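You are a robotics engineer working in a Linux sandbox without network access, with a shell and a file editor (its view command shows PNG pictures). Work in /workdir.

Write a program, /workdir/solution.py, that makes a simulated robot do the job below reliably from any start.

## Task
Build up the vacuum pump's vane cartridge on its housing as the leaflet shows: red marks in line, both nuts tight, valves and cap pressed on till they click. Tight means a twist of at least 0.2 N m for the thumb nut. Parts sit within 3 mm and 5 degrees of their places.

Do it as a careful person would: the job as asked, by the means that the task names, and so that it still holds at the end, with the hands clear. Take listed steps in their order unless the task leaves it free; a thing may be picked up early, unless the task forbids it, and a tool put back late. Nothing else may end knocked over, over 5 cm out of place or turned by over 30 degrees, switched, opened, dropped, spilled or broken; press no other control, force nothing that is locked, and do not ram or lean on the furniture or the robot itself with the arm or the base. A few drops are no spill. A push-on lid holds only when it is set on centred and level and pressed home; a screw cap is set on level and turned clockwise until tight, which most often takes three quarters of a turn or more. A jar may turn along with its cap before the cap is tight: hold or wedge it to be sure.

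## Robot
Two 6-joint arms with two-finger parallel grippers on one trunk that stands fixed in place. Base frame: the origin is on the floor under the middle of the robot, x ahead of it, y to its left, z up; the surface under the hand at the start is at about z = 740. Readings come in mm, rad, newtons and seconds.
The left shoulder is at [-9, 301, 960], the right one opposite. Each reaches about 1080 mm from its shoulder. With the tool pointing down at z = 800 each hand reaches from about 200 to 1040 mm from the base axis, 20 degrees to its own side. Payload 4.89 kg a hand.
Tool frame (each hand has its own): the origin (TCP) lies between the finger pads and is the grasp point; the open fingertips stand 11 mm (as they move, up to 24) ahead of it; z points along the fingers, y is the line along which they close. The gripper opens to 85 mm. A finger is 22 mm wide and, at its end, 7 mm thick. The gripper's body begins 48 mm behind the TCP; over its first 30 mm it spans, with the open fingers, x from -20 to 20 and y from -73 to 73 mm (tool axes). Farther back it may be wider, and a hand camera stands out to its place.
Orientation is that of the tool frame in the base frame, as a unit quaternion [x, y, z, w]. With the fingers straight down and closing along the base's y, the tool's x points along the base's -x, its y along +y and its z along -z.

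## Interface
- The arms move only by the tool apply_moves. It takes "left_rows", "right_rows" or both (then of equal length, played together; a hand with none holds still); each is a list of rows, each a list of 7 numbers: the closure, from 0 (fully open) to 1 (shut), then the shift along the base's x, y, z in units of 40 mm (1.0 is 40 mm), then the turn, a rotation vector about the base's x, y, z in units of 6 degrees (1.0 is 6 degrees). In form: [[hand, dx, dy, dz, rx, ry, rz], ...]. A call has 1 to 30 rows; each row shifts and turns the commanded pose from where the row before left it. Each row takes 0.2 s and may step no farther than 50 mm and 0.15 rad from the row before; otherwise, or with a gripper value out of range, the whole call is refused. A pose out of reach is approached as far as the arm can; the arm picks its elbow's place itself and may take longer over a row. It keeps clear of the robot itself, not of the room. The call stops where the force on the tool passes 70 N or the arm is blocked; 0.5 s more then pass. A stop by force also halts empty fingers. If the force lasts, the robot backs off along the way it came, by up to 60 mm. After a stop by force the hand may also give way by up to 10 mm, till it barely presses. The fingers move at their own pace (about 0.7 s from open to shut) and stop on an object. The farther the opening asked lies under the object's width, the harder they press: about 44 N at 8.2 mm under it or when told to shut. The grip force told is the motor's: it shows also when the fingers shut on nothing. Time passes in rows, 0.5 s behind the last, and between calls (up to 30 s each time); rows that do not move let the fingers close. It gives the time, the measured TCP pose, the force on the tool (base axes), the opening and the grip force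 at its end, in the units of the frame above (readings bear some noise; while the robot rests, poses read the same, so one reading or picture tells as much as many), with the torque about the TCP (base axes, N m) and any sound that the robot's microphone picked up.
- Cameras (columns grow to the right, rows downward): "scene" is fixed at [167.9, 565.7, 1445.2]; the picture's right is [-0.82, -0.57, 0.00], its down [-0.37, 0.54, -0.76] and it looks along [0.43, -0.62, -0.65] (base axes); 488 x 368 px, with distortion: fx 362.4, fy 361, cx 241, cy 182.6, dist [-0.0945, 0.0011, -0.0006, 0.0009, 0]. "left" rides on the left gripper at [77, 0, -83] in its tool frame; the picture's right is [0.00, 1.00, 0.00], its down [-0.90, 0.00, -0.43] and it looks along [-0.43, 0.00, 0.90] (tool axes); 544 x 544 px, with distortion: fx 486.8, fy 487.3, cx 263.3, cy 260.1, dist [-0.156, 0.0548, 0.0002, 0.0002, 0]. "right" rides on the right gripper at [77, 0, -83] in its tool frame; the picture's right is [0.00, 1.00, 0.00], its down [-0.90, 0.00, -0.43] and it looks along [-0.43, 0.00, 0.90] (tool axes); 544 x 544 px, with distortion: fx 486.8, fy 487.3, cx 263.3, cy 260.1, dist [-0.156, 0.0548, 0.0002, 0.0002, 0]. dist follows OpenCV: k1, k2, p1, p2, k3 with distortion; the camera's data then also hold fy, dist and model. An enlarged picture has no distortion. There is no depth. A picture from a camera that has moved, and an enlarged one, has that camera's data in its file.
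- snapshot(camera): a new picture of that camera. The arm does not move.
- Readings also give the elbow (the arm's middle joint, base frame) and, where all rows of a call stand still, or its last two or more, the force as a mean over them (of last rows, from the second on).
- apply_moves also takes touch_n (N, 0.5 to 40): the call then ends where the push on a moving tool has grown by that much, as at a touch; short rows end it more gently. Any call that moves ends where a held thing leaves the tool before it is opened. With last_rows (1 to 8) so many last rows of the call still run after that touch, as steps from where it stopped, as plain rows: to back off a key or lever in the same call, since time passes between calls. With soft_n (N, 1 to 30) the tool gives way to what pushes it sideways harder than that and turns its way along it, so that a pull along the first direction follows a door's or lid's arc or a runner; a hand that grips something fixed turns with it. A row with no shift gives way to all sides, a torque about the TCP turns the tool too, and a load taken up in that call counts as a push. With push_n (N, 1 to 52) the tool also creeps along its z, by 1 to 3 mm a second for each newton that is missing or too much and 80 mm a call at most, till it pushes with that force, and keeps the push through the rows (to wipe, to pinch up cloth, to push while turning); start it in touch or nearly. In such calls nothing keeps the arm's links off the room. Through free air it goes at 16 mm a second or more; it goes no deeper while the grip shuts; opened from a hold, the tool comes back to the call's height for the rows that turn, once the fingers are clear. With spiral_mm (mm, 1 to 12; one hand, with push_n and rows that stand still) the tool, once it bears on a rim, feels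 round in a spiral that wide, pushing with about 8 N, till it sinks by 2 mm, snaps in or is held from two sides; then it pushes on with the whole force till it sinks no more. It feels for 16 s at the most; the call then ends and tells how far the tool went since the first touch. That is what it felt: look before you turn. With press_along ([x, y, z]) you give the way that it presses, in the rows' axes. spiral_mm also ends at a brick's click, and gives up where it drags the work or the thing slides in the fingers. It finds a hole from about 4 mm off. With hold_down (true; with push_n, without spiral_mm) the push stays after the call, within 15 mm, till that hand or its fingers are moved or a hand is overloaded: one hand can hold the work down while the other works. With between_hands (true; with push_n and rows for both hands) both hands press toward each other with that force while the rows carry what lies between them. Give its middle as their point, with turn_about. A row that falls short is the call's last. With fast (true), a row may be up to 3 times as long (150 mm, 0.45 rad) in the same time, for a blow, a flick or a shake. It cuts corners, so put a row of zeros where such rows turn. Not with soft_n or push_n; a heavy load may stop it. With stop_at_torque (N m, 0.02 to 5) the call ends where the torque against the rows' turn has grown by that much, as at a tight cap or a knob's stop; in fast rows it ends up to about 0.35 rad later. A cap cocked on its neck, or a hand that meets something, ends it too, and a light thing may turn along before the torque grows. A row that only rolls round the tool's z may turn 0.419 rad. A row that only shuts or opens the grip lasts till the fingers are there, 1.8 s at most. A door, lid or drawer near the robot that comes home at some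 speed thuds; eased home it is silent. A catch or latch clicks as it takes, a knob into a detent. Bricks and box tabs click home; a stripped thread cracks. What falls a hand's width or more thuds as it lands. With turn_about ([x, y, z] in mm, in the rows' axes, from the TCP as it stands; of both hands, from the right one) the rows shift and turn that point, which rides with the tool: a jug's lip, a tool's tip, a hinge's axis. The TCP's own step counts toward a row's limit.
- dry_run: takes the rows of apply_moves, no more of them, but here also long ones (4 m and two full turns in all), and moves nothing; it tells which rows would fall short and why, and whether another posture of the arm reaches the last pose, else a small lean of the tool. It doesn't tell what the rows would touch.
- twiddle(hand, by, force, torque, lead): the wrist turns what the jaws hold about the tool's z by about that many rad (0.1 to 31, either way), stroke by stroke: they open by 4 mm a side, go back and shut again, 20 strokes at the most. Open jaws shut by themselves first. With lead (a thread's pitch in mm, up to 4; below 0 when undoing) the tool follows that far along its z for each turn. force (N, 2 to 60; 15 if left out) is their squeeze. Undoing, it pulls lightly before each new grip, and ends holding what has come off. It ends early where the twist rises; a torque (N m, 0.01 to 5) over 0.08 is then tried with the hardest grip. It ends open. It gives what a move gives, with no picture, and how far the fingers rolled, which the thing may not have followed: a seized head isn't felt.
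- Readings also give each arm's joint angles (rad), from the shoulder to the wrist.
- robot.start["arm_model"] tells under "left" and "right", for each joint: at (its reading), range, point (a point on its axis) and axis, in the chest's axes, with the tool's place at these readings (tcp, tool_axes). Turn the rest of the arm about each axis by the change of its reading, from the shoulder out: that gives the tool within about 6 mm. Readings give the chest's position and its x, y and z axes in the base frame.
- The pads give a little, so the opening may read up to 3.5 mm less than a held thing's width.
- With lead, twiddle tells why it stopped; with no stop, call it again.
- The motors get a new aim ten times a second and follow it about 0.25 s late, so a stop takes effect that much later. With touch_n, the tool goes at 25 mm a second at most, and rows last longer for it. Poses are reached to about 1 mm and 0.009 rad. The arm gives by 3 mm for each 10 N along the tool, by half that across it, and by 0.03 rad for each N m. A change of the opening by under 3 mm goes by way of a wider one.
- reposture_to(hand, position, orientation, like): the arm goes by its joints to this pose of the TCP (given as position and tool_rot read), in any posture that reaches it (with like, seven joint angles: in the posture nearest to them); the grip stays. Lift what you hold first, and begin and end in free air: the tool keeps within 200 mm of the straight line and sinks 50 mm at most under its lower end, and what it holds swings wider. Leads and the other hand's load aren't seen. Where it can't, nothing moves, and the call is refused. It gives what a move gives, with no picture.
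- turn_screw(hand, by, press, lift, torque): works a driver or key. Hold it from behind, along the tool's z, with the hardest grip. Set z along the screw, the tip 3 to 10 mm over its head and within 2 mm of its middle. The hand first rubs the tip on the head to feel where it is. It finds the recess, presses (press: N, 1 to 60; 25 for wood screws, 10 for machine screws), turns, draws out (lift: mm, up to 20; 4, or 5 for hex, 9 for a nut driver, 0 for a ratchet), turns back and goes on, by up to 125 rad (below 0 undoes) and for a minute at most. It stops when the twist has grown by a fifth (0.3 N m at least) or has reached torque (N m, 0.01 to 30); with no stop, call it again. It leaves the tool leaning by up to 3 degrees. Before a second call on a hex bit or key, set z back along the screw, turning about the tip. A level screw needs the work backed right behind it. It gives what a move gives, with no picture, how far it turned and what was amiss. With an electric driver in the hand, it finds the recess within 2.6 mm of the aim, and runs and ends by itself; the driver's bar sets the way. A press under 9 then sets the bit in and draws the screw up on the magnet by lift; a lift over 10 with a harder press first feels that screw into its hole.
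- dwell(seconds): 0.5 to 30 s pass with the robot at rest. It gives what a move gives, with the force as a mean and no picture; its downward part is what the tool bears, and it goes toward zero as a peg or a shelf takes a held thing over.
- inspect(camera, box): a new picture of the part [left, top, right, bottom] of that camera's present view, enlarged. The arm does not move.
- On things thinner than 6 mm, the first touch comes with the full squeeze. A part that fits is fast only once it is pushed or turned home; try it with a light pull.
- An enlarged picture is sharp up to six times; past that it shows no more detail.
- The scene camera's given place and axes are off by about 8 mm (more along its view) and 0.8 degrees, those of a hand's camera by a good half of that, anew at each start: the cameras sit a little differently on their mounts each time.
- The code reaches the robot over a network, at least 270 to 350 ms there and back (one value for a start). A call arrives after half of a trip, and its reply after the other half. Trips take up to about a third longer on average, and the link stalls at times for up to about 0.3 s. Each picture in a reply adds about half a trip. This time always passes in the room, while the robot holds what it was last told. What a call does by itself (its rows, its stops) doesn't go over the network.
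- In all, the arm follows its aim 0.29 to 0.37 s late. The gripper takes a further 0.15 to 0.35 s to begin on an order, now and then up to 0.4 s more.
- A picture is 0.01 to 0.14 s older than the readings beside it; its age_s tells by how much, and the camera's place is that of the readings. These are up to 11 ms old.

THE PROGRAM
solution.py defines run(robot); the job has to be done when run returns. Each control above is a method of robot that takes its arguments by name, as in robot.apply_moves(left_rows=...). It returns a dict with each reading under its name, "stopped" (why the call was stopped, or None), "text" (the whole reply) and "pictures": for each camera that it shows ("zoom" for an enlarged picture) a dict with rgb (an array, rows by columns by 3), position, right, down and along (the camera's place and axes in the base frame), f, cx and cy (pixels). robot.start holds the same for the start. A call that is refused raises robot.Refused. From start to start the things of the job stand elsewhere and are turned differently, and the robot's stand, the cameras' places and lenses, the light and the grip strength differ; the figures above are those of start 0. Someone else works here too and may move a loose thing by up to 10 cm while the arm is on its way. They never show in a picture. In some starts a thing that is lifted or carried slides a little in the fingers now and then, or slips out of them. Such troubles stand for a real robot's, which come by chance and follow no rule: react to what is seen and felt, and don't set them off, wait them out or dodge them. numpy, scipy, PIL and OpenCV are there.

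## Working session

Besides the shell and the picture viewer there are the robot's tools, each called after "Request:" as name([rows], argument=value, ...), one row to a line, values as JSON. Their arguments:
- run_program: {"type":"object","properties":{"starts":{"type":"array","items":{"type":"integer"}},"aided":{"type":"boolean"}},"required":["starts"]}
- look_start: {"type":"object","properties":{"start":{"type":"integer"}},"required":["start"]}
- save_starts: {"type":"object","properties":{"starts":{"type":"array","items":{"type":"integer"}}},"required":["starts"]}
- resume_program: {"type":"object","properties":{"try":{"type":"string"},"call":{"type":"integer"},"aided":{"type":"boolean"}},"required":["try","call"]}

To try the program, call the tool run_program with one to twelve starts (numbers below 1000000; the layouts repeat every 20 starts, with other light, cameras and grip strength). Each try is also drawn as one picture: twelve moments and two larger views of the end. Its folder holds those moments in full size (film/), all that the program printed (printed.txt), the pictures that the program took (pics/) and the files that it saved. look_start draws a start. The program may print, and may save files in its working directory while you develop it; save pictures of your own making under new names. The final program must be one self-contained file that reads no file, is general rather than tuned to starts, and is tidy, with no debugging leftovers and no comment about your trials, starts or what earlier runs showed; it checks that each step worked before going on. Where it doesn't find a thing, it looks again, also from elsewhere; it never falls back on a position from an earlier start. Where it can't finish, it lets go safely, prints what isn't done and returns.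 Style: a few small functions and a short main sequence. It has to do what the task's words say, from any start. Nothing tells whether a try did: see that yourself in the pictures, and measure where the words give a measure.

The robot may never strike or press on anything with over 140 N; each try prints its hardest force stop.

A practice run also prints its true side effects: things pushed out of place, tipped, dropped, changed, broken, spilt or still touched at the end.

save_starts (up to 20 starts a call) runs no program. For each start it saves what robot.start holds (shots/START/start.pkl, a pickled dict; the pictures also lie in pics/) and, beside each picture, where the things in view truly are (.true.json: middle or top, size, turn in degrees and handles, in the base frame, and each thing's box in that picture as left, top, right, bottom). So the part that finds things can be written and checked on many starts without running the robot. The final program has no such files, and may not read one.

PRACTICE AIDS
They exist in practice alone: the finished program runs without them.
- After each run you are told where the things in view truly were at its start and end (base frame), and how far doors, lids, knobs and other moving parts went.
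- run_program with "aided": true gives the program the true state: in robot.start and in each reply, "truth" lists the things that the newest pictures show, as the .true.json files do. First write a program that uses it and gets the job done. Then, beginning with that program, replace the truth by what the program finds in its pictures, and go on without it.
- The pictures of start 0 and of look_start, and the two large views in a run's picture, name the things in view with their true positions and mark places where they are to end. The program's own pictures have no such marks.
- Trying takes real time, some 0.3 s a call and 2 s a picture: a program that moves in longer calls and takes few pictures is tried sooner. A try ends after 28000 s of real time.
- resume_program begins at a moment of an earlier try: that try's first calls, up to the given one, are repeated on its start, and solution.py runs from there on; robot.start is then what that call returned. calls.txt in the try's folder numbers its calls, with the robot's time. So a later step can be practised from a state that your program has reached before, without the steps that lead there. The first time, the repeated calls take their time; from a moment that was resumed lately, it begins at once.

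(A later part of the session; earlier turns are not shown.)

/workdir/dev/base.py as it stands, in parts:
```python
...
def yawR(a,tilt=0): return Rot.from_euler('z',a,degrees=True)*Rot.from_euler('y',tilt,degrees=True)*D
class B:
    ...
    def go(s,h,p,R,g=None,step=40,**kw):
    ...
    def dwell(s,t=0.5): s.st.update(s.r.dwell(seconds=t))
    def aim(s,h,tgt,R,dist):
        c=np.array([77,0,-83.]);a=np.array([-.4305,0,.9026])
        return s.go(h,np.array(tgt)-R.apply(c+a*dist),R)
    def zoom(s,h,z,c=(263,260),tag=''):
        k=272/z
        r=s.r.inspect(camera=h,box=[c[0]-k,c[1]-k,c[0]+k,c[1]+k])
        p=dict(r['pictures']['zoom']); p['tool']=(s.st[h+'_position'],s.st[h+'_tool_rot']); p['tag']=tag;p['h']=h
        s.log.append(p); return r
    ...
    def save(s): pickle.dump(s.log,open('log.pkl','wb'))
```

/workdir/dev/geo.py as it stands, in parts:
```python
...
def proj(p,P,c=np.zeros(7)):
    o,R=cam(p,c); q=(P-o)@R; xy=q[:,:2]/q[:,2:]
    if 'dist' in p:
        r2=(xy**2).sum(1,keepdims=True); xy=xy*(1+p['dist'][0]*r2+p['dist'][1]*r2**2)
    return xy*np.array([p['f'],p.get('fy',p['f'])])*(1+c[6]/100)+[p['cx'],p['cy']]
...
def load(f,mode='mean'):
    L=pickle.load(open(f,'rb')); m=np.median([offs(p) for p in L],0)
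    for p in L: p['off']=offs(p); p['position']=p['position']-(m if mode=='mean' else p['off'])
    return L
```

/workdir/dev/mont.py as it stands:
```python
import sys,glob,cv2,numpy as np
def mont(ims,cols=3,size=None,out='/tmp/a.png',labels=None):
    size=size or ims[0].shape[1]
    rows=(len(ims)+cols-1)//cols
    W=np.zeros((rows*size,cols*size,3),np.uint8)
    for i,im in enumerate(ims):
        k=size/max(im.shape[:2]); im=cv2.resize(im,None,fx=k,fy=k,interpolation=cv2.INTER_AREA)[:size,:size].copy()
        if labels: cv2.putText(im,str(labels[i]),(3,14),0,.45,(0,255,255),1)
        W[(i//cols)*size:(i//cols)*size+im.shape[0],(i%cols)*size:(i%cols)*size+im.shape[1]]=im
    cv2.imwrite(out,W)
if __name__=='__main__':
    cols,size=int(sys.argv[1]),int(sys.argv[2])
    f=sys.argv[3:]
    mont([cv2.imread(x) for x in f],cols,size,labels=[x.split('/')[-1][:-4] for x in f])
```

Request:
run_program(starts=[5,6,7,8,9,10,11,12,13,14,15,16], aided=true)

```text
start 5: the program ran to its end; ended at 51 s after 31 calls; force stops 0; side effects: none; picture: runs/008_start5/film.png
truly, at the start (base frame, mm): shaft seal middle [625.0, -279.0, 744.0], turned 165.0 degrees; tall rotor middle [519.0, 7.0, 752.0], turned -121.0 degrees; tall stator middle [631.0, 125.0, 752.0], turned -7.0 degrees; tall vane middle [728.0, -206.0, 764.0], turned -90.0 degrees; tall vane middle [728.0, -242.0, 764.0], turned -90.0 degrees; short rotor middle [612.0, -72.0, 748.0], turned 9.0 degrees; short stator middle [440.0, -101.0, 748.0], turned -138.0 degrees; short vane middle [603.0, -442.0, 748.0], turned -41.0 degrees; short vane middle [490.0, -384.0, 748.0], turned -5.0 degrees; middle plate middle [745.0, 113.0, 745.0], turned -75.0 degrees; end cover middle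 [546.0, -163.0, 749.0], turned 96.0 degrees; dowel pin middle [764.0, -224.0, 794.0], turned -90.0 degrees; spacer collar middle [577.0, -11.0, 745.0], turned -177.0 degrees; dowel pin middle [764.0, -296.0, 794.0], turned -90.0 degrees; spacer collar middle [617.0, -209.0, 745.0], turned 32.0 degrees; thumb nut middle [917.0, -351.0, 747.0], turned -124.0 degrees
truly, at the end (base frame, mm): shaft seal middle [625.0, -279.0, 744.0], turned 165.0 degrees; tall rotor middle [519.0, 7.0, 752.0], turned -121.0 degrees; tall stator middle [631.0, 125.0, 752.0], turned -7.0 degrees; tall vane middle [728.0, -206.0, 764.0], turned -90.0 degrees; tall vane middle [728.0, -242.0, 764.0], turned -90.0 degrees; short rotor middle [612.0, -72.0, 748.0], turned 9.0 degrees; short stator middle [440.0, -101.0, 748.0], turned -138.0 degrees; short vane middle [603.0, -442.0, 748.0], turned -41.0 degrees; short vane middle [490.0, -384.0, 748.0], turned -5.0 degrees; middle plate middle [745.0, 113.0, 745.0], turned -75.0 degrees; end cover middle [546.0, -163.0, 749.0], turned 96.0 degrees; dowel pin middle [764.0, -224.0, 794.0], turned -90.0 degrees; spacer collar middle [577.0, -11.0, 745.0], turned -177.0 degrees; dowel pin middle [764.0, -296.0, 794.0], turned -90.0 degrees; spacer collar middle [617.0, -209.0, 745.0], turned 32.0 degrees; thumb nut middle [917.0, -351.0, 747.0], turned -124.0 degrees
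[716.0, -60.0, 780]

start 6: the program ran to its end; ended at 52 s after 31 calls; force stops 0; side effects: none; picture: runs/008_start6/film.png
truly, at the start (base frame, mm): shaft seal middle [662.0, -268.0, 744.0], turned 11.0 degrees; tall rotor middle [806.0, 231.0, 752.0], turned -76.0 degrees; tall stator middle [498.0, 202.0, 752.0], turned 66.0 degrees; tall vane middle [728.0, -206.0, 764.0], turned -90.0 degrees; tall vane middle [728.0, -242.0, 764.0], turned -90.0 degrees; short rotor middle [623.0, -5.0, 748.0], turned 110.0 degrees; short stator middle [736.0, 308.0, 748.0], turned 8.0 degrees; short vane middle [792.0, -10.0, 748.0], turned 79.0 degrees; short vane middle [556.0, -74.0, 748.0], turned -109.0 degrees; middle plate middle [637.0, 153.0, 745.0], turned 121.0 degrees; end cover middle [502.0, 47.0, 749.0], turned -162.0 degrees; dowel pin middle [764.0, -224.0, 794.0], turned -90.0 degrees; spacer collar middle [583.0, -246.0, 745.0], turned -106.0 degrees; dowel pin middle [764.0, -296.0, 794.0], turned -90.0 degrees; spacer collar middle [582.0, -154.0, 745.0], turned 104.0 degrees; thumb nut middle [605.0, -287.0, 747.0], turned 95.0 degrees
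truly, at the end (base frame, mm): shaft seal middle [662.0, -268.0, 744.0], turned 11.0 degrees; tall rotor middle [806.0, 231.0, 752.0], turned -76.0 degrees; tall stator middle [498.0, 202.0, 752.0], turned 66.0 degrees; tall vane middle [728.0, -206.0, 764.0], turned -90.0 degrees; tall vane middle [728.0, -242.0, 764.0], turned -90.0 degrees; short rotor middle [623.0, -5.0, 748.0], turned 110.0 degrees; short stator middle [736.0, 308.0, 748.0], turned 8.0 degrees; short vane middle [792.0, -10.0, 748.0], turned 79.0 degrees; middle plate middle [637.0, 153.0, 745.0], turned 121.0 degrees; end cover middle [502.0, 47.0, 749.0], turned -162.0 degrees; dowel pin middle [764.0, -224.0, 794.0], turned -90.0 degrees; spacer collar middle [583.0, -246.0, 745.0], turned -106.0 degrees; dowel pin middle [764.0, -296.0, 794.0], turned -90.0 degrees; spacer collar middle [582.0, -154.0, 745.0], turned 104.0 degrees; thumb nut middle [605.0, -287.0, 747.0], turned 95.0 degrees; exhaust valve middle [624.0, -219.0, 746.0], turned 136.0 degrees
[716.0, -60.0, 780]

start 7: the program ran to its end; ended at 51 s after 31 calls; force stops 0; side effects: none; picture: runs/008_start7/film.png
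truly, at the start (base frame, mm): shaft seal middle [494.0, -38.0, 744.0], turned 122.0 degrees; tall rotor middle [475.0, -147.0, 752.0], turned -75.0 degrees; tall stator middle [602.0, -171.0, 752.0], turned -133.0 degrees; tall vane middle [728.0, -306.0, 764.0], turned -90.0 degrees; tall vane middle [728.0, -342.0, 764.0], turned -90.0 degrees; short rotor middle [843.0, 100.0, 748.0], turned 99.0 degrees; short stator middle [668.0, 6.0, 748.0], turned -108.0 degrees; short vane middle [489.0, -295.0, 748.0], turned 12.0 degrees; middle plate middle [683.0, 158.0, 745.0], turned 48.0 degrees; end cover middle [465.0, -368.0, 749.0], turned 174.0 degrees; spacer collar middle [786.0, -452.0, 745.0], turned 35.0 degrees; dowel pin middle [764.0, -396.0, 794.0], turned -90.0 degrees; spacer collar middle [754.0, -84.0, 745.0], turned 149.0 degrees; thumb nut middle [729.0, -585.0, 747.0], turned 169.0 degrees; exhaust valve middle [807.0, -132.0, 746.0], turned 154.0 degrees; thumb nut middle [687.0, -440.0, 747.0], turned -50.0 degrees
truly, at the end (base frame, mm): shaft seal middle [494.0, -38.0, 744.0], turned 122.0 degrees; tall rotor middle [475.0, -147.0, 752.0], turned -75.0 degrees; tall stator middle [602.0, -171.0, 752.0], turned -133.0 degrees; tall vane middle [728.0, -306.0, 764.0], turned -90.0 degrees; tall vane middle [728.0, -342.0, 764.0], turned -90.0 degrees; short rotor middle [843.0, 100.0, 748.0], turned 99.0 degrees; short stator middle [668.0, 6.0, 748.0], turned -108.0 degrees; short vane middle [489.0, -295.0, 748.0], turned 12.0 degrees; short vane middle [813.0, -292.0, 748.0], turned 158.0 degrees; middle plate middle [683.0, 158.0, 745.0], turned 48.0 degrees; end cover middle [465.0, -368.0, 749.0], turned 174.0 degrees; dowel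 pin middle [764.0, -324.0, 794.0], turned -90.0 degrees; spacer collar middle [786.0, -452.0, 745.0], turned 35.0 degrees; dowel pin middle [764.0, -396.0, 794.0], turned -90.0 degrees; spacer collar middle [754.0, -84.0, 745.0], turned 149.0 degrees; thumb nut middle [729.0, -585.0, 747.0], turned 169.0 degrees
[716.0, -160.0, 780]

start 8: the program ran to its end; ended at 50 s after 31 calls; force stops 0; side effects: none; picture: runs/008_start8/film.png
truly, at the start (base frame, mm): shaft seal middle [531.0, -244.0, 744.0], turned -42.0 degrees; tall rotor middle [903.0, 222.0, 752.0], turned -56.0 degrees; tall stator middle [516.0, 145.0, 752.0], turned -138.0 degrees; tall vane middle [728.0, -206.0, 764.0], turned -90.0 degrees; tall vane middle [728.0, -242.0, 764.0], turned -90.0 degrees; short rotor middle [779.0, -44.0, 748.0], turned -112.0 degrees; short stator middle [672.0, 106.0, 748.0], turned -19.0 degrees; short vane middle [593.0, -135.0, 748.0], turned -91.0 degrees; short vane middle [657.0, -147.0, 748.0], turned -154.0 degrees; middle plate middle [529.0, 259.0, 745.0], turned -7.0 degrees; end cover middle [410.0, -285.0, 749.0], turned -123.0 degrees; dowel pin middle [764.0, -224.0, 794.0], turned -90.0 degrees; spacer collar middle [599.0, -92.0, 745.0], turned 93.0 degrees; dowel pin middle [764.0, -296.0, 794.0], turned -90.0 degrees; spacer collar middle [681.0, -201.0, 745.0], turned 18.0 degrees; thumb nut middle [805.0, -135.0, 747.0], turned 107.0 degrees
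truly, at the end (base frame, mm): shaft seal middle [531.0, -244.0, 744.0], turned -42.0 degrees; tall rotor middle [903.0, 222.0, 752.0], turned -56.0 degrees; tall stator middle [516.0, 145.0, 752.0], turned -138.0 degrees; tall vane middle [728.0, -206.0, 764.0], turned -90.0 degrees; tall vane middle [728.0, -242.0, 764.0], turned -90.0 degrees; short rotor middle [779.0, -44.0, 748.0], turned -112.0 degrees; short stator middle [672.0, 106.0, 748.0], turned -19.0 degrees; short vane middle [593.0, -135.0, 748.0], turned -91.0 degrees; short vane middle [657.0, -147.0, 748.0], turned -154.0 degrees; middle plate middle [529.0, 259.0, 745.0], turned -7.0 degrees; end cover middle [410.0, -285.0, 749.0], turned -123.0 degrees; dowel pin middle [764.0, -224.0, 794.0], turned -90.0 degrees; spacer collar middle [599.0, -92.0, 745.0], turned 93.0 degrees; dowel pin middle [764.0, -296.0, 794.0], turned -90.0 degrees; spacer collar middle [681.0, -201.0, 745.0], turned 18.0 degrees; thumb nut middle [805.0, -135.0, 747.0], turned 107.0 degrees
[716.0, -60.0, 780]

start 9: the program ran to its end; ended at 51 s after 31 calls; force stops 0; side effects: none; picture: runs/008_start9/film.png
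truly, at the start (base frame, mm): shaft seal middle [665.0, -186.0, 744.0], turned 128.0 degrees; tall rotor middle [568.0, 284.0, 752.0], turned -25.0 degrees; tall stator middle [599.0, -75.0, 752.0], turned 94.0 degrees; tall vane middle [728.0, -206.0, 764.0], turned -90.0 degrees; tall vane middle [728.0, -242.0, 764.0], turned -90.0 degrees; short rotor middle [522.0, 177.0, 748.0], turned 87.0 degrees; short stator middle [813.0, 294.0, 748.0], turned -142.0 degrees; short vane middle [510.0, -438.0, 748.0], turned -33.0 degrees; short vane middle [678.0, -24.0, 760.0], turned -25.0 degrees; middle plate middle [726.0, 120.0, 745.0], turned -89.0 degrees; end cover middle [485.0, -187.0, 749.0], turned -24.0 degrees; dowel pin middle [764.0, -224.0, 794.0], turned -90.0 degrees; spacer collar middle [474.0, -297.0, 745.0], turned 81.0 degrees; dowel pin middle [764.0, -296.0, 794.0], turned -90.0 degrees; spacer collar middle [683.0, -334.0, 745.0], turned 158.0 degrees; thumb nut middle [856.0, -365.0, 747.0], turned -155.0 degrees
truly, at the end (base frame, mm): shaft seal middle [665.0, -186.0, 744.0], turned 128.0 degrees; tall rotor middle [568.0, 284.0, 752.0], turned -25.0 degrees; tall stator middle [599.0, -75.0, 752.0], turned 94.0 degrees; tall vane middle [728.0, -206.0, 764.0], turned -90.0 degrees; tall vane middle [728.0, -242.0, 764.0], turned -90.0 degrees; short rotor middle [522.0, 177.0, 748.0], turned 87.0 degrees; short stator middle [813.0, 294.0, 748.0], turned -142.0 degrees; short vane middle [510.0, -438.0, 748.0], turned -33.0 degrees; short vane middle [678.0, -24.0, 760.0], turned -25.0 degrees; middle plate middle [726.0, 120.0, 745.0], turned -89.0 degrees; end cover middle [485.0, -187.0, 749.0], turned -24.0 degrees; dowel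 pin middle [764.0, -224.0, 794.0], turned -90.0 degrees; spacer collar middle [474.0, -297.0, 745.0], turned 81.0 degrees; dowel pin middle [764.0, -296.0, 794.0], turned -90.0 degrees; spacer collar middle [683.0, -334.0, 745.0], turned 158.0 degrees; thumb nut middle [856.0, -365.0, 747.0], turned -155.0 degrees
[716.0, -60.0, 780]

start 10: the program ran to its end; ended at 50 s after 31 calls; force stops 0; side effects: none; picture: runs/008_start10/film.png
truly, at the start (base frame, mm): shaft seal middle [527.0, -207.0, 744.0], turned -173.0 degrees; tall rotor middle [693.0, 107.0, 752.0], turned 15.0 degrees; tall stator middle [850.0, 227.0, 752.0], turned 177.0 degrees; tall vane middle [728.0, -206.0, 764.0], turned -90.0 degrees; tall vane middle [728.0, -242.0, 764.0], turned -90.0 degrees; short rotor middle [697.0, 300.0, 748.0], turned 7.0 degrees; short stator middle [515.0, 78.0, 748.0], turned -117.0 degrees; short vane middle [583.0, -329.0, 748.0], turned -94.0 degrees; short vane middle [524.0, -299.0, 748.0], turned 67.0 degrees; middle plate middle [785.0, 57.0, 745.0], turned -104.0 degrees; end cover middle [545.0, -105.0, 749.0], turned 65.0 degrees; dowel pin middle [764.0, -224.0, 794.0], turned -90.0 degrees; spacer collar middle [553.0, -354.0, 745.0], turned 164.0 degrees; dowel pin middle [764.0, -296.0, 794.0], turned -90.0 degrees; spacer collar middle [662.0, -71.0, 745.0], turned 145.0 degrees; thumb nut middle [786.0, -52.0, 747.0], turned -35.0 degrees
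truly, at the end (base frame, mm): shaft seal middle [527.0, -207.0, 744.0], turned -173.0 degrees; tall rotor middle [693.0, 107.0, 752.0], turned 15.0 degrees; tall stator middle [850.0, 227.0, 752.0], turned 177.0 degrees; tall vane middle [728.0, -206.0, 764.0], turned -90.0 degrees; tall vane middle [728.0, -242.0, 764.0], turned -90.0 degrees; short rotor middle [697.0, 300.0, 748.0], turned 7.0 degrees; short stator middle [515.0, 78.0, 748.0], turned -117.0 degrees; short vane middle [583.0, -329.0, 748.0], turned -94.0 degrees; short vane middle [524.0, -299.0, 748.0], turned 67.0 degrees; middle plate middle [785.0, 57.0, 745.0], turned -104.0 degrees; end cover middle [545.0, -105.0, 749.0], turned 65.0 degrees; dowel pin middle [764.0, -224.0, 794.0], turned -90.0 degrees; spacer collar middle [553.0, -354.0, 745.0], turned 164.0 degrees; dowel pin middle [764.0, -296.0, 794.0], turned -90.0 degrees; spacer collar middle [662.0, -71.0, 745.0], turned 145.0 degrees; thumb nut middle [786.0, -52.0, 747.0], turned -35.0 degrees
[716.0, -60.0, 780]

start 11: the program ran to its end; ended at 55 s after 31 calls; force stops 0; side effects: none; picture: runs/008_start11/film.png
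truly, at the start (base frame, mm): shaft seal middle [538.0, -449.0, 744.0], turned 35.0 degrees; tall rotor middle [796.0, -46.0, 752.0], turned -93.0 degrees; tall stator middle [479.0, -192.0, 752.0], turned -85.0 degrees; tall vane middle [728.0, -256.0, 764.0], turned -90.0 degrees; tall vane middle [728.0, -292.0, 764.0], turned -90.0 degrees; short rotor middle [713.0, 25.0, 748.0], turned -94.0 degrees; short stator middle [539.0, 70.0, 748.0], turned -170.0 degrees; short vane middle [643.0, -43.0, 748.0], turned -37.0 degrees; short vane middle [854.0, -367.0, 748.0], turned 140.0 degrees; middle plate middle [621.0, 195.0, 745.0], turned 120.0 degrees; end cover middle [614.0, -144.0, 749.0], turned 169.0 degrees; dowel pin middle [764.0, -274.0, 794.0], turned -90.0 degrees; spacer collar middle [779.0, -189.0, 745.0], turned -149.0 degrees; dowel pin middle [764.0, -346.0, 794.0], turned -90.0 degrees; spacer collar middle [697.0, -360.0, 745.0], turned -148.0 degrees; thumb nut middle [740.0, -480.0, 747.0], turned -150.0 degrees
truly, at the end (base frame, mm): shaft seal middle [538.0, -449.0, 744.0], turned 35.0 degrees; tall rotor middle [796.0, -46.0, 752.0], turned -93.0 degrees; tall stator middle [479.0, -192.0, 752.0], turned -85.0 degrees; tall vane middle [728.0, -256.0, 764.0], turned -90.0 degrees; tall vane middle [728.0, -292.0, 764.0], turned -90.0 degrees; short rotor middle [713.0, 25.0, 748.0], turned -94.0 degrees; short stator middle [539.0, 70.0, 748.0], turned -170.0 degrees; short vane middle [643.0, -43.0, 748.0], turned -37.0 degrees; short vane middle [854.0, -367.0, 748.0], turned 140.0 degrees; middle plate middle [621.0, 195.0, 745.0], turned 120.0 degrees; end cover middle [614.0, -144.0, 749.0], turned 169.0 degrees; dowel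 pin middle [764.0, -274.0, 794.0], turned -90.0 degrees; spacer collar middle [779.0, -189.0, 745.0], turned -149.0 degrees; dowel pin middle [764.0, -346.0, 794.0], turned -90.0 degrees; spacer collar middle [697.0, -360.0, 745.0], turned -148.0 degrees; thumb nut middle [740.0, -480.0, 747.0], turned -150.0 degrees
[716.0, -110.0, 780]

start 12: the program ran to its end; ended at 51 s after 31 calls; force stops 0; side effects: none; picture: runs/008_start12/film.png
truly, at the start (base frame, mm): shaft seal middle [835.0, 161.0, 744.0], turned -50.0 degrees; tall rotor middle [512.0, 6.0, 752.0], turned 94.0 degrees; tall stator middle [690.0, -124.0, 752.0], turned -85.0 degrees; tall vane middle [828.0, -206.0, 764.0], turned -90.0 degrees; tall vane middle [828.0, -242.0, 764.0], turned -90.0 degrees; short rotor middle [695.0, 106.0, 748.0], turned -3.0 degrees; short stator middle [650.0, 262.0, 748.0], turned -102.0 degrees; short vane middle [614.0, -256.0, 748.0], turned -157.0 degrees; short vane middle [943.0, -333.0, 748.0], turned 56.0 degrees; middle plate middle [924.0, 240.0, 745.0], turned 125.0 degrees; end cover middle [528.0, -96.0, 749.0], turned 180.0 degrees; dowel pin middle [864.0, -224.0, 794.0], turned -90.0 degrees; spacer collar middle [609.0, -197.0, 745.0], turned -145.0 degrees; dowel pin middle [864.0, -296.0, 794.0], turned -90.0 degrees; spacer collar middle [622.0, -273.0, 745.0], turned 69.0 degrees; thumb nut middle [687.0, -362.0, 747.0], turned 101.0 degrees
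truly, at the end (base frame, mm): shaft seal middle [835.0, 161.0, 744.0], turned -50.0 degrees; tall rotor middle [512.0, 6.0, 752.0], turned 94.0 degrees; tall stator middle [690.0, -124.0, 752.0], turned -85.0 degrees; tall vane middle [828.0, -206.0, 764.0], turned -90.0 degrees; tall vane middle [828.0, -242.0, 764.0], turned -90.0 degrees; short rotor middle [695.0, 106.0, 748.0], turned -3.0 degrees; short stator middle [650.0, 262.0, 748.0], turned -102.0 degrees; short vane middle [614.0, -256.0, 748.0], turned -157.0 degrees; short vane middle [943.0, -333.0, 748.0], turned 56.0 degrees; middle plate middle [924.0, 240.0, 745.0], turned 125.0 degrees; end cover middle [528.0, -96.0, 749.0], turned 180.0 degrees; dowel pin middle [864.0, -224.0, 794.0], turned -90.0 degrees; spacer collar middle [609.0, -197.0, 745.0], turned -145.0 degrees; dowel pin middle [864.0, -296.0, 794.0], turned -90.0 degrees; spacer collar middle [622.0, -273.0, 745.0], turned 69.0 degrees; thumb nut middle [687.0, -362.0, 747.0], turned 101.0 degrees
[816.0, -60.0, 780]

start 13: the program ran to its end; ended at 53 s after 31 calls; force stops 0; side effects: none; picture: runs/008_start13/film.png
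truly, at the start (base frame, mm): shaft seal middle [583.0, -128.0, 744.0], turned 73.0 degrees; tall rotor middle [558.0, 255.0, 752.0], turned 13.0 degrees; tall stator middle [503.0, -17.0, 752.0], turned 5.0 degrees; tall vane middle [728.0, -206.0, 764.0], turned -90.0 degrees; tall vane middle [728.0, -242.0, 764.0], turned -90.0 degrees; short rotor middle [676.0, 295.0, 748.0], turned 104.0 degrees; short stator middle [653.0, 126.0, 748.0], turned -65.0 degrees; short vane middle [701.0, 14.0, 748.0], turned 171.0 degrees; short vane middle [499.0, -404.0, 748.0], turned 157.0 degrees; middle plate middle [779.0, 86.0, 745.0], turned 172.0 degrees; end cover middle [555.0, -211.0, 749.0], turned 92.0 degrees; dowel pin middle [764.0, -224.0, 794.0], turned -90.0 degrees; spacer collar middle [789.0, -22.0, 745.0], turned -177.0 degrees; dowel pin middle [764.0, -296.0, 794.0], turned -90.0 degrees; spacer collar middle [773.0, -125.0, 745.0], turned 77.0 degrees; thumb nut middle [687.0, -344.0, 747.0], turned 7.0 degrees
truly, at the end (base frame, mm): shaft seal middle [583.0, -128.0, 744.0], turned 73.0 degrees; tall rotor middle [558.0, 255.0, 752.0], turned 13.0 degrees; tall stator middle [503.0, -17.0, 752.0], turned 5.0 degrees; tall vane middle [728.0, -206.0, 764.0], turned -90.0 degrees; tall vane middle [728.0, -242.0, 764.0], turned -90.0 degrees; short rotor middle [676.0, 295.0, 748.0], turned 104.0 degrees; short stator middle [653.0, 126.0, 748.0], turned -65.0 degrees; short vane middle [701.0, 14.0, 748.0], turned 171.0 degrees; short vane middle [499.0, -404.0, 748.0], turned 157.0 degrees; middle plate middle [779.0, 86.0, 745.0], turned 172.0 degrees; end cover middle [555.0, -211.0, 749.0], turned 92.0 degrees; dowel pin middle [764.0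, -224.0, 794.0], turned -90.0 degrees; spacer collar middle [789.0, -22.0, 745.0], turned -177.0 degrees; dowel pin middle [764.0, -296.0, 794.0], turned -90.0 degrees; spacer collar middle [773.0, -125.0, 745.0], turned 77.0 degrees; thumb nut middle [687.0, -344.0, 747.0], turned 7.0 degrees
[716.0, -60.0, 780]

start 14: the program ran to its end; ended at 54 s after 31 calls; force stops 0; side effects: none; picture: runs/008_start14/film.png
truly, at the start (base frame, mm): shaft seal middle [602.0, -333.0, 744.0], turned 58.0 degrees; tall rotor middle [680.0, 61.0, 752.0], turned 68.0 degrees; tall stator middle [574.0, 27.0, 752.0], turned 11.0 degrees; tall vane middle [728.0, -306.0, 764.0], turned -90.0 degrees; tall vane middle [728.0, -342.0, 764.0], turned -90.0 degrees; short rotor middle [742.0, 58.0, 748.0], turned 110.0 degrees; short stator middle [722.0, -37.0, 748.0], turned 92.0 degrees; short vane middle [594.0, -282.0, 748.0], turned -15.0 degrees; short vane middle [639.0, -111.0, 748.0], turned 104.0 degrees; middle plate middle [730.0, 158.0, 745.0], turned 37.0 degrees; end cover middle [504.0, -85.0, 749.0], turned 163.0 degrees; dowel pin middle [764.0, -324.0, 794.0], turned -90.0 degrees; spacer collar middle [548.0, -395.0, 745.0], turned -176.0 degrees; dowel pin middle [764.0, -396.0, 794.0], turned -90.0 degrees; spacer collar middle [551.0, -310.0, 745.0], turned 84.0 degrees; thumb nut middle [624.0, -402.0, 747.0], turned 11.0 degrees
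truly, at the end (base frame, mm): shaft seal middle [602.0, -333.0, 744.0], turned 58.0 degrees; tall rotor middle [680.0, 61.0, 752.0], turned 68.0 degrees; tall stator middle [574.0, 27.0, 752.0], turned 11.0 degrees; tall vane middle [728.0, -306.0, 764.0], turned -90.0 degrees; tall vane middle [728.0, -342.0, 764.0], turned -90.0 degrees; short rotor middle [742.0, 58.0, 748.0], turned 110.0 degrees; short stator middle [722.0, -37.0, 748.0], turned 92.0 degrees; short vane middle [594.0, -282.0, 748.0], turned -15.0 degrees; short vane middle [639.0, -111.0, 748.0], turned 104.0 degrees; middle plate middle [730.0, 158.0, 745.0], turned 37.0 degrees; end cover middle [504.0, -85.0, 749.0], turned 163.0 degrees; dowel pin middle [764.0, -324.0, 794.0], turned -90.0 degrees; spacer collar middle [548.0, -395.0, 745.0], turned -176.0 degrees; dowel pin middle [764.0, -396.0, 794.0], turned -90.0 degrees; spacer collar middle [551.0, -310.0, 745.0], turned 84.0 degrees; thumb nut middle [624.0, -402.0, 747.0], turned 11.0 degrees
[716.0, -160.0, 780]

start 15: the program ran to its end; ended at 49 s after 31 calls; force stops 0; side effects: none; picture: runs/008_start15/film.png
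truly, at the start (base frame, mm): shaft seal middle [765.0, 15.0, 744.0], turned -20.0 degrees; tall rotor middle [614.0, 44.0, 752.0], turned 30.0 degrees; tall stator middle [696.0, 305.0, 752.0], turned 106.0 degrees; tall vane middle [828.0, -206.0, 764.0], turned -90.0 degrees; tall vane middle [828.0, -242.0, 764.0], turned -90.0 degrees; short rotor middle [516.0, 121.0, 748.0], turned 133.0 degrees; short stator middle [741.0, 175.0, 748.0], turned -38.0 degrees; short vane middle [762.0, -40.0, 748.0], turned -95.0 degrees; short vane middle [902.0, -366.0, 748.0], turned -77.0 degrees; middle plate middle [858.0, 61.0, 745.0], turned -78.0 degrees; end cover middle [646.0, -59.0, 749.0], turned -162.0 degrees; dowel pin middle [864.0, -224.0, 794.0], turned -90.0 degrees; spacer collar middle [958.0, -324.0, 745.0], turned 30.0 degrees; dowel pin middle [864.0, -296.0, 794.0], turned -90.0 degrees; spacer collar middle [724.0, -213.0, 745.0], turned 174.0 degrees; thumb nut middle [784.0, -371.0, 747.0], turned -28.0 degrees
truly, at the end (base frame, mm): shaft seal middle [765.0, 15.0, 744.0], turned -20.0 degrees; tall rotor middle [614.0, 44.0, 752.0], turned 30.0 degrees; tall stator middle [696.0, 305.0, 752.0], turned 106.0 degrees; tall vane middle [828.0, -206.0, 764.0], turned -90.0 degrees; tall vane middle [828.0, -242.0, 764.0], turned -90.0 degrees; short rotor middle [516.0, 121.0, 748.0], turned 133.0 degrees; short stator middle [741.0, 175.0, 748.0], turned -38.0 degrees; short vane middle [762.0, -40.0, 748.0], turned -95.0 degrees; short vane middle [902.0, -366.0, 748.0], turned -77.0 degrees; middle plate middle [858.0, 61.0, 745.0], turned -78.0 degrees; end cover middle [646.0, -59.0, 749.0], turned -162.0 degrees; dowel pin middle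 [864.0, -224.0, 794.0], turned -90.0 degrees; spacer collar middle [958.0, -324.0, 745.0], turned 30.0 degrees; dowel pin middle [864.0, -296.0, 794.0], turned -90.0 degrees; spacer collar middle [724.0, -213.0, 745.0], turned 174.0 degrees; thumb nut middle [784.0, -371.0, 747.0], turned -28.0 degrees
[816.0, -60.0, 780]

start 16: the program ran to its end; ended at 52 s after 31 calls; force stops 0; side effects: none; picture: runs/008_start16/film.png
truly, at the start (base frame, mm): shaft seal middle [596.0, -225.0, 744.0], turned -13.0 degrees; tall rotor middle [776.0, 226.0, 752.0], turned 18.0 degrees; tall stator middle [690.0, -123.0, 752.0], turned -69.0 degrees; tall vane middle [828.0, -206.0, 764.0], turned -90.0 degrees; tall vane middle [828.0, -242.0, 764.0], turned -90.0 degrees; short rotor middle [571.0, 30.0, 748.0], turned -85.0 degrees; short stator middle [660.0, 133.0, 748.0], turned -118.0 degrees; short vane middle [662.0, -222.0, 748.0], turned 155.0 degrees; short vane middle [898.0, -128.0, 748.0], turned 6.0 degrees; middle plate middle [779.0, 65.0, 745.0], turned 77.0 degrees; end cover middle [559.0, -98.0, 749.0], turned -124.0 degrees; dowel pin middle [864.0, -224.0, 794.0], turned -90.0 degrees; spacer collar middle [675.0, -260.0, 745.0], turned -167.0 degrees; dowel pin middle [864.0, -296.0, 794.0], turned -90.0 degrees; spacer collar middle [929.0, -355.0, 745.0], turned 162.0 degrees; thumb nut middle [646.0, 44.0, 747.0], turned 140.0 degrees
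truly, at the end (base frame, mm): shaft seal middle [596.0, -225.0, 744.0], turned -13.0 degrees; tall rotor middle [776.0, 226.0, 752.0], turned 18.0 degrees; tall stator middle [690.0, -123.0, 752.0], turned -69.0 degrees; tall vane middle [828.0, -206.0, 764.0], turned -90.0 degrees; tall vane middle [828.0, -242.0, 764.0], turned -90.0 degrees; short rotor middle [571.0, 30.0, 748.0], turned -85.0 degrees; short stator middle [660.0, 133.0, 748.0], turned -118.0 degrees; short vane middle [662.0, -222.0, 748.0], turned 155.0 degrees; short vane middle [898.0, -128.0, 748.0], turned 6.0 degrees; middle plate middle [779.0, 65.0, 745.0], turned 77.0 degrees; end cover middle [559.0, -98.0, 749.0], turned -124.0 degrees; dowel pin middle [864.0, -224.0, 794.0], turned -90.0 degrees; spacer collar middle [675.0, -260.0, 745.0], turned -167.0 degrees; dowel pin middle [864.0, -296.0, 794.0], turned -90.0 degrees; spacer collar middle [929.0, -355.0, 745.0], turned 162.0 degrees; thumb nut middle [646.0, 44.0, 747.0], turned 140.0 degrees
[816.0, -60.0, 780]
```

```bash
cd /workdir; cp solution.py dev/collect.py; cat dev/base.py > solution.py; cat >> solution.py <<'EOF'
def run(robot):
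    b=B(robot)
    b.go('left',[450,350,1100],D)
    b.go('right',[420,-180,800],D)
    for g in (0,.2,.4,.6,.7,.8,.85,.9,.95,1):
        b.st.update(robot.apply_moves(right_rows=[[g,0,0,0,0,0,0]])); b.g['right']=g
        w=b.st['right_width']
        if g in (0,.4,.7,.95):
            r=b.go('right',[420,-180,740],D,touch_n=4); print('touch',r['stopped'],r['right_position'],r['right_wrist_force'],r['t'])
            b.dwell(.6); print('   ',b.st['right_position'],b.st['right_wrist_force'],b.st['t'])
            b.st.update(robot.apply_moves(right_rows=[[g,0,0,.25,0,0,0]])); print('   ',b.st['right_position'])
        print(g,w,b.st['right_width'],b.st['right_gripper_force'],b.st['t'])
    b.go('right',[520,-200,950],D,g=0)
    R=yawR(-90,-60)
    b.aim('left',[520,-200,1020],R,400)
    for yaw in (0,90):
        for g in (0,.5,.95):
            b.go('right',[520,-200,950],yawR(yaw),g=g); b.dwell(1)
            b.zoom('left',1.5,tag=str((yaw,g,b.st['right_width'],b.st['right_position'],b.st['right_tool_rot'])))
    b.save()
EOF
```

```text
(no output)
```

Request:
run_program(starts=[0], aided=true)

```text
start 0: the program ran to its end; ended at 71 s after 44 calls; force stops 0; side effects: none; picture: runs/009_start0/film.png
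truly, at the start (base frame, mm): shaft seal middle [790.0, -172.0, 744.0], turned 15.0 degrees; tall rotor middle [780.0, -56.0, 752.0], turned -8.0 degrees; tall stator middle [534.0, 112.0, 752.0], turned -99.0 degrees; tall vane middle [728.0, -206.0, 764.0], turned -90.0 degrees; tall vane middle [728.0, -242.0, 764.0], turned -90.0 degrees; short rotor middle [660.0, 209.0, 748.0], turned -47.0 degrees; short stator middle [565.0, 302.0, 748.0], turned -32.0 degrees; short vane middle [629.0, -102.0, 748.0], turned -17.0 degrees; short vane middle [653.0, -1.0, 748.0], turned 47.0 degrees; middle plate middle [658.0, 76.0, 745.0], turned 112.0 degrees; end cover middle [544.0, -347.0, 749.0], turned 80.0 degrees; dowel pin middle [764.0, -224.0, 794.0], turned -90.0 degrees; spacer collar middle [575.0, -249.0, 745.0], turned -172.0 degrees; dowel pin middle [764.0, -296.0, 794.0], turned -90.0 degrees; spacer collar middle [508.0, -438.0, 745.0], turned 32.0 degrees; thumb nut middle [501.0, -75.0, 747.0], turned -77.0 degrees
truly, at the end (base frame, mm): shaft seal middle [790.0, -172.0, 744.0], turned 15.0 degrees; tall rotor middle [780.0, -56.0, 752.0], turned -8.0 degrees; tall stator middle [534.0, 112.0, 752.0], turned -99.0 degrees; tall vane middle [728.0, -206.0, 764.0], turned -90.0 degrees; tall vane middle [728.0, -242.0, 764.0], turned -90.0 degrees; short rotor middle [660.0, 209.0, 748.0], turned -47.0 degrees; short stator middle [565.0, 302.0, 748.0], turned -32.0 degrees; short vane middle [629.0, -102.0, 748.0], turned -17.0 degrees; short vane middle [653.0, -1.0, 748.0], turned 47.0 degrees; middle plate middle [658.0, 76.0, 745.0], turned 112.0 degrees; end cover middle [544.0, -347.0, 749.0], turned 80.0 degrees; spacer collar middle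 [575.0, -249.0, 745.0], turned -172.0 degrees; dowel pin middle [764.0, -296.0, 794.0], turned -90.0 degrees; spacer collar middle [508.0, -438.0, 745.0], turned 32.0 degrees; thumb nut middle [501.0, -75.0, 747.0], turned -77.0 degrees; exhaust valve middle [620.0, -433.0, 746.0], turned -43.0 degrees
touch stopped in row 2 (right hand): the force on the tool changed by as much as was asked; the commanded pose now lies on the row's line, as far along as the tool got [420.0, -179.3, 750.7] [0.2, 0.3, 0.6] 10.1
    [419.9, -179.3, 750.7] [0.3, 0.1, 0.4] 11.5
    [419.5, -179.2, 760.9]
0 85.3 85.3 0.1 12.7
0.2 68.4 68.4 0.0 14.4
touch stopped in row 1 (right hand): the force on the tool changed by as much as was asked; the commanded pose now lies on the row's line, as far along as the tool got [419.8, -179.3, 760.7] [0.3, 0.0, -0.4] 17.1
    [419.7, -179.2, 760.7] [-0.1, -0.8, 0.0] 18.6
    [419.4, -179.6, 770.3]
0.4 51.1 51.1 0.0 19.7
0.6 34.2 34.2 0.1 21.4
touch stopped in row 1 (right hand): the force on the tool changed by as much as was asked; the commanded pose now lies on the row's line, as far along as the tool got [419.4, -179.3, 763.8] [0.7, 0.3, 0.7] 24.5
    [419.3, -179.2, 763.8] [0.0, -0.8, 0.4] 25.9
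    [419.3, -179.1, 774.2]
0.7 25.1 25.1 0.0 27.1
0.8 17.2 17.2 0.0 28.6
0.85 12.8 12.8 0.1 30.8
0.9 8.4 8.4 0.0 32.1
touch stopped in row 1 (right hand): the force on the tool changed by as much as was asked; the commanded pose now lies on the row's line, as far along as the tool got [419.0, -180.0, 764.1] [0.1, 0.6, 0.7] 35.6
    [418.9, -180.0, 764.1] [-0.1, -0.4, -0.3] 37.0
    [418.2, -180.2, 774.6]
0.95 4.8 4.8 0.0 38.2
1 0.0 0.0 35.4 39.7
```

```bash
cd /workdir; d=$(ls -d runs/* | tail -1); cat > /tmp/t.py <<EOF
import sys; sys.path.insert(0,'/workdir/dev')
from geo import *; from mont import mont
L=load('/workdir/$d/log.pkl')
out=[]
for p in L:
    yaw,g,w,pos,q=eval(p['tag']); R=Rot.from_quat(q)
    # rectified view on the tool's mid plane, 2 px per mm, tool origin at (260,460)
    u,v=np.meshgrid((np.arange(520)-260)/2,(np.arange(540)-460)/2)
    T=np.stack([u*(yaw==0),u*(yaw==90),v],-1).reshape(-1,3)
    uv=proj(p,R.apply(T)+pos).reshape(540,520,2).astype(np.float32)
    im=cv2.remap((255*(p['rgb'][...,::-1]/255.)**.5).astype(np.uint8),uv[...,0],uv[...,1],cv2.INTER_LINEAR)
    for k in range(0,520,40): cv2.line(im,(k+20,0),(k+20,540),(0,255,0) if k!=240 else (0,0,255),1)
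    for k in range(20,540,40): cv2.line(im,(0,k),(520,k),(0,255,0) if k!=460 else (0,0,255),1)
    out.append(im)
mont([out[i] for i in (2,3,5)],3,540)
EOF
python3 /tmp/t.py
```

```text
(no output)
```

View /tmp/a.png

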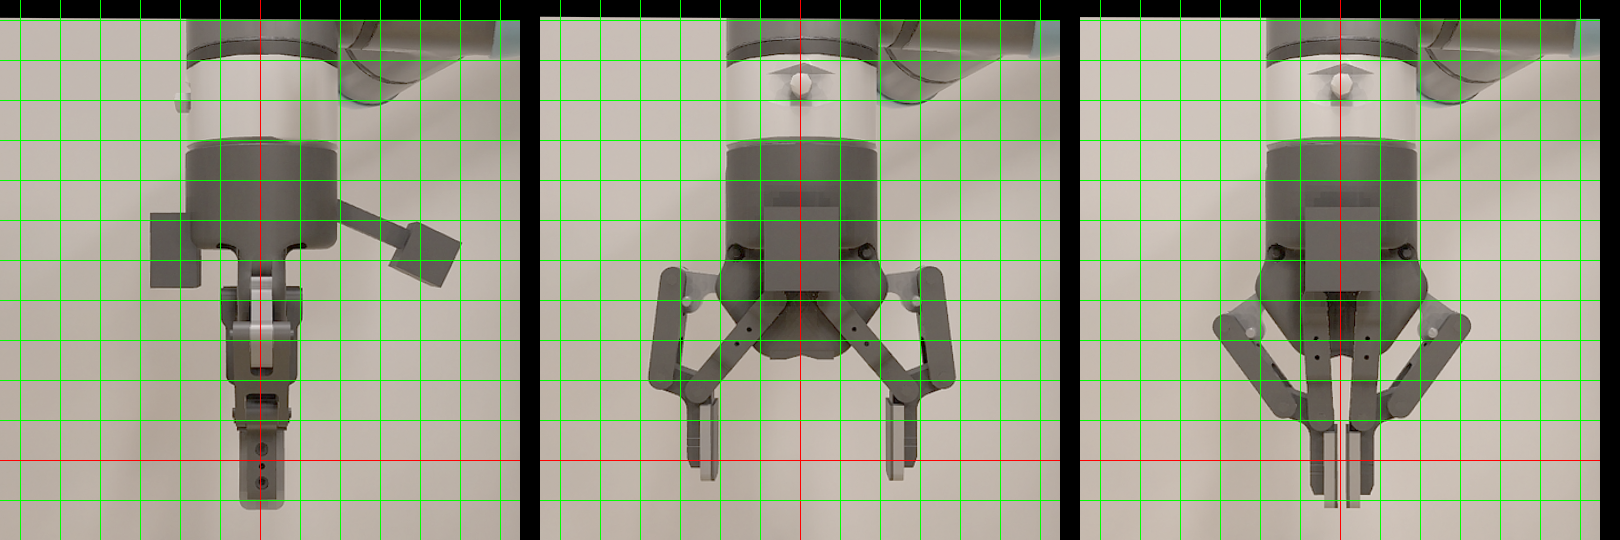

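```bash
cd /workdir
cat > /tmp/t.py <<'EOF'
import sys,glob; sys.path.insert(0,'/workdir/dev')
from geo import *; from mont import mont
def feats(rgb):
    f=np.log(cv2.GaussianBlur(rgb.astype(np.float32),(0,0),.7)+6)
    r,g,b=f[...,0],f[...,1],f[...,2]
    F=np.dstack([r-b,g-(r+b)/2,(r+g+b)/3])
    top=F[:340:4,::4].reshape(-1,3)
    m=np.median(top[top[:,0]>=np.percentile(top[:,0],35)],0)
    bg=np.broadcast_to(m,F.shape)
    for tol,s in ((.25,60),(.15,25)):
        d=F-bg; w=((abs(d[...,0])<tol)&(abs(d[...,1])<.07)&(abs(d[...,2])<3*tol)).astype(np.float32)
        S=cv2.resize(np.dstack([F*w[...,None],w]),(68,68),interpolation=cv2.INTER_AREA)
        S=cv2.GaussianBlur(S,(0,0),s/8)+.02*cv2.GaussianBlur(S,(0,0),s/3)+1e-4*np.r_[m,1].astype(np.float32)
        bg=cv2.resize(S[...,:3]/S[...,3:],(544,544))
    return F-bg,m
out=[]
for d,i in (('007_start1',3),('007_start2',2),('008_start6',4),('008_start7',2),('008_start12',2),('008_start16',4)):
    L=pickle.load(open(f'/workdir/runs/{d}/log.pkl','rb')); p=L[i]
    F,m=feats(p['rgb']); print(m)
    out+=[p['rgb'][...,::-1],np.clip(128+F*[128,400,80],0,255).astype(np.uint8)]
mont(out,4,400)
EOF
python3 /tmp/t.py
```

```text
[0.29 0.08 5.05]
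[0.53 0.07 4.56]
[0.33 0.06 4.72]
[0.39 0.06 4.69]
[0.56 0.01 4.72]
[0.42 0.07 4.77]
```

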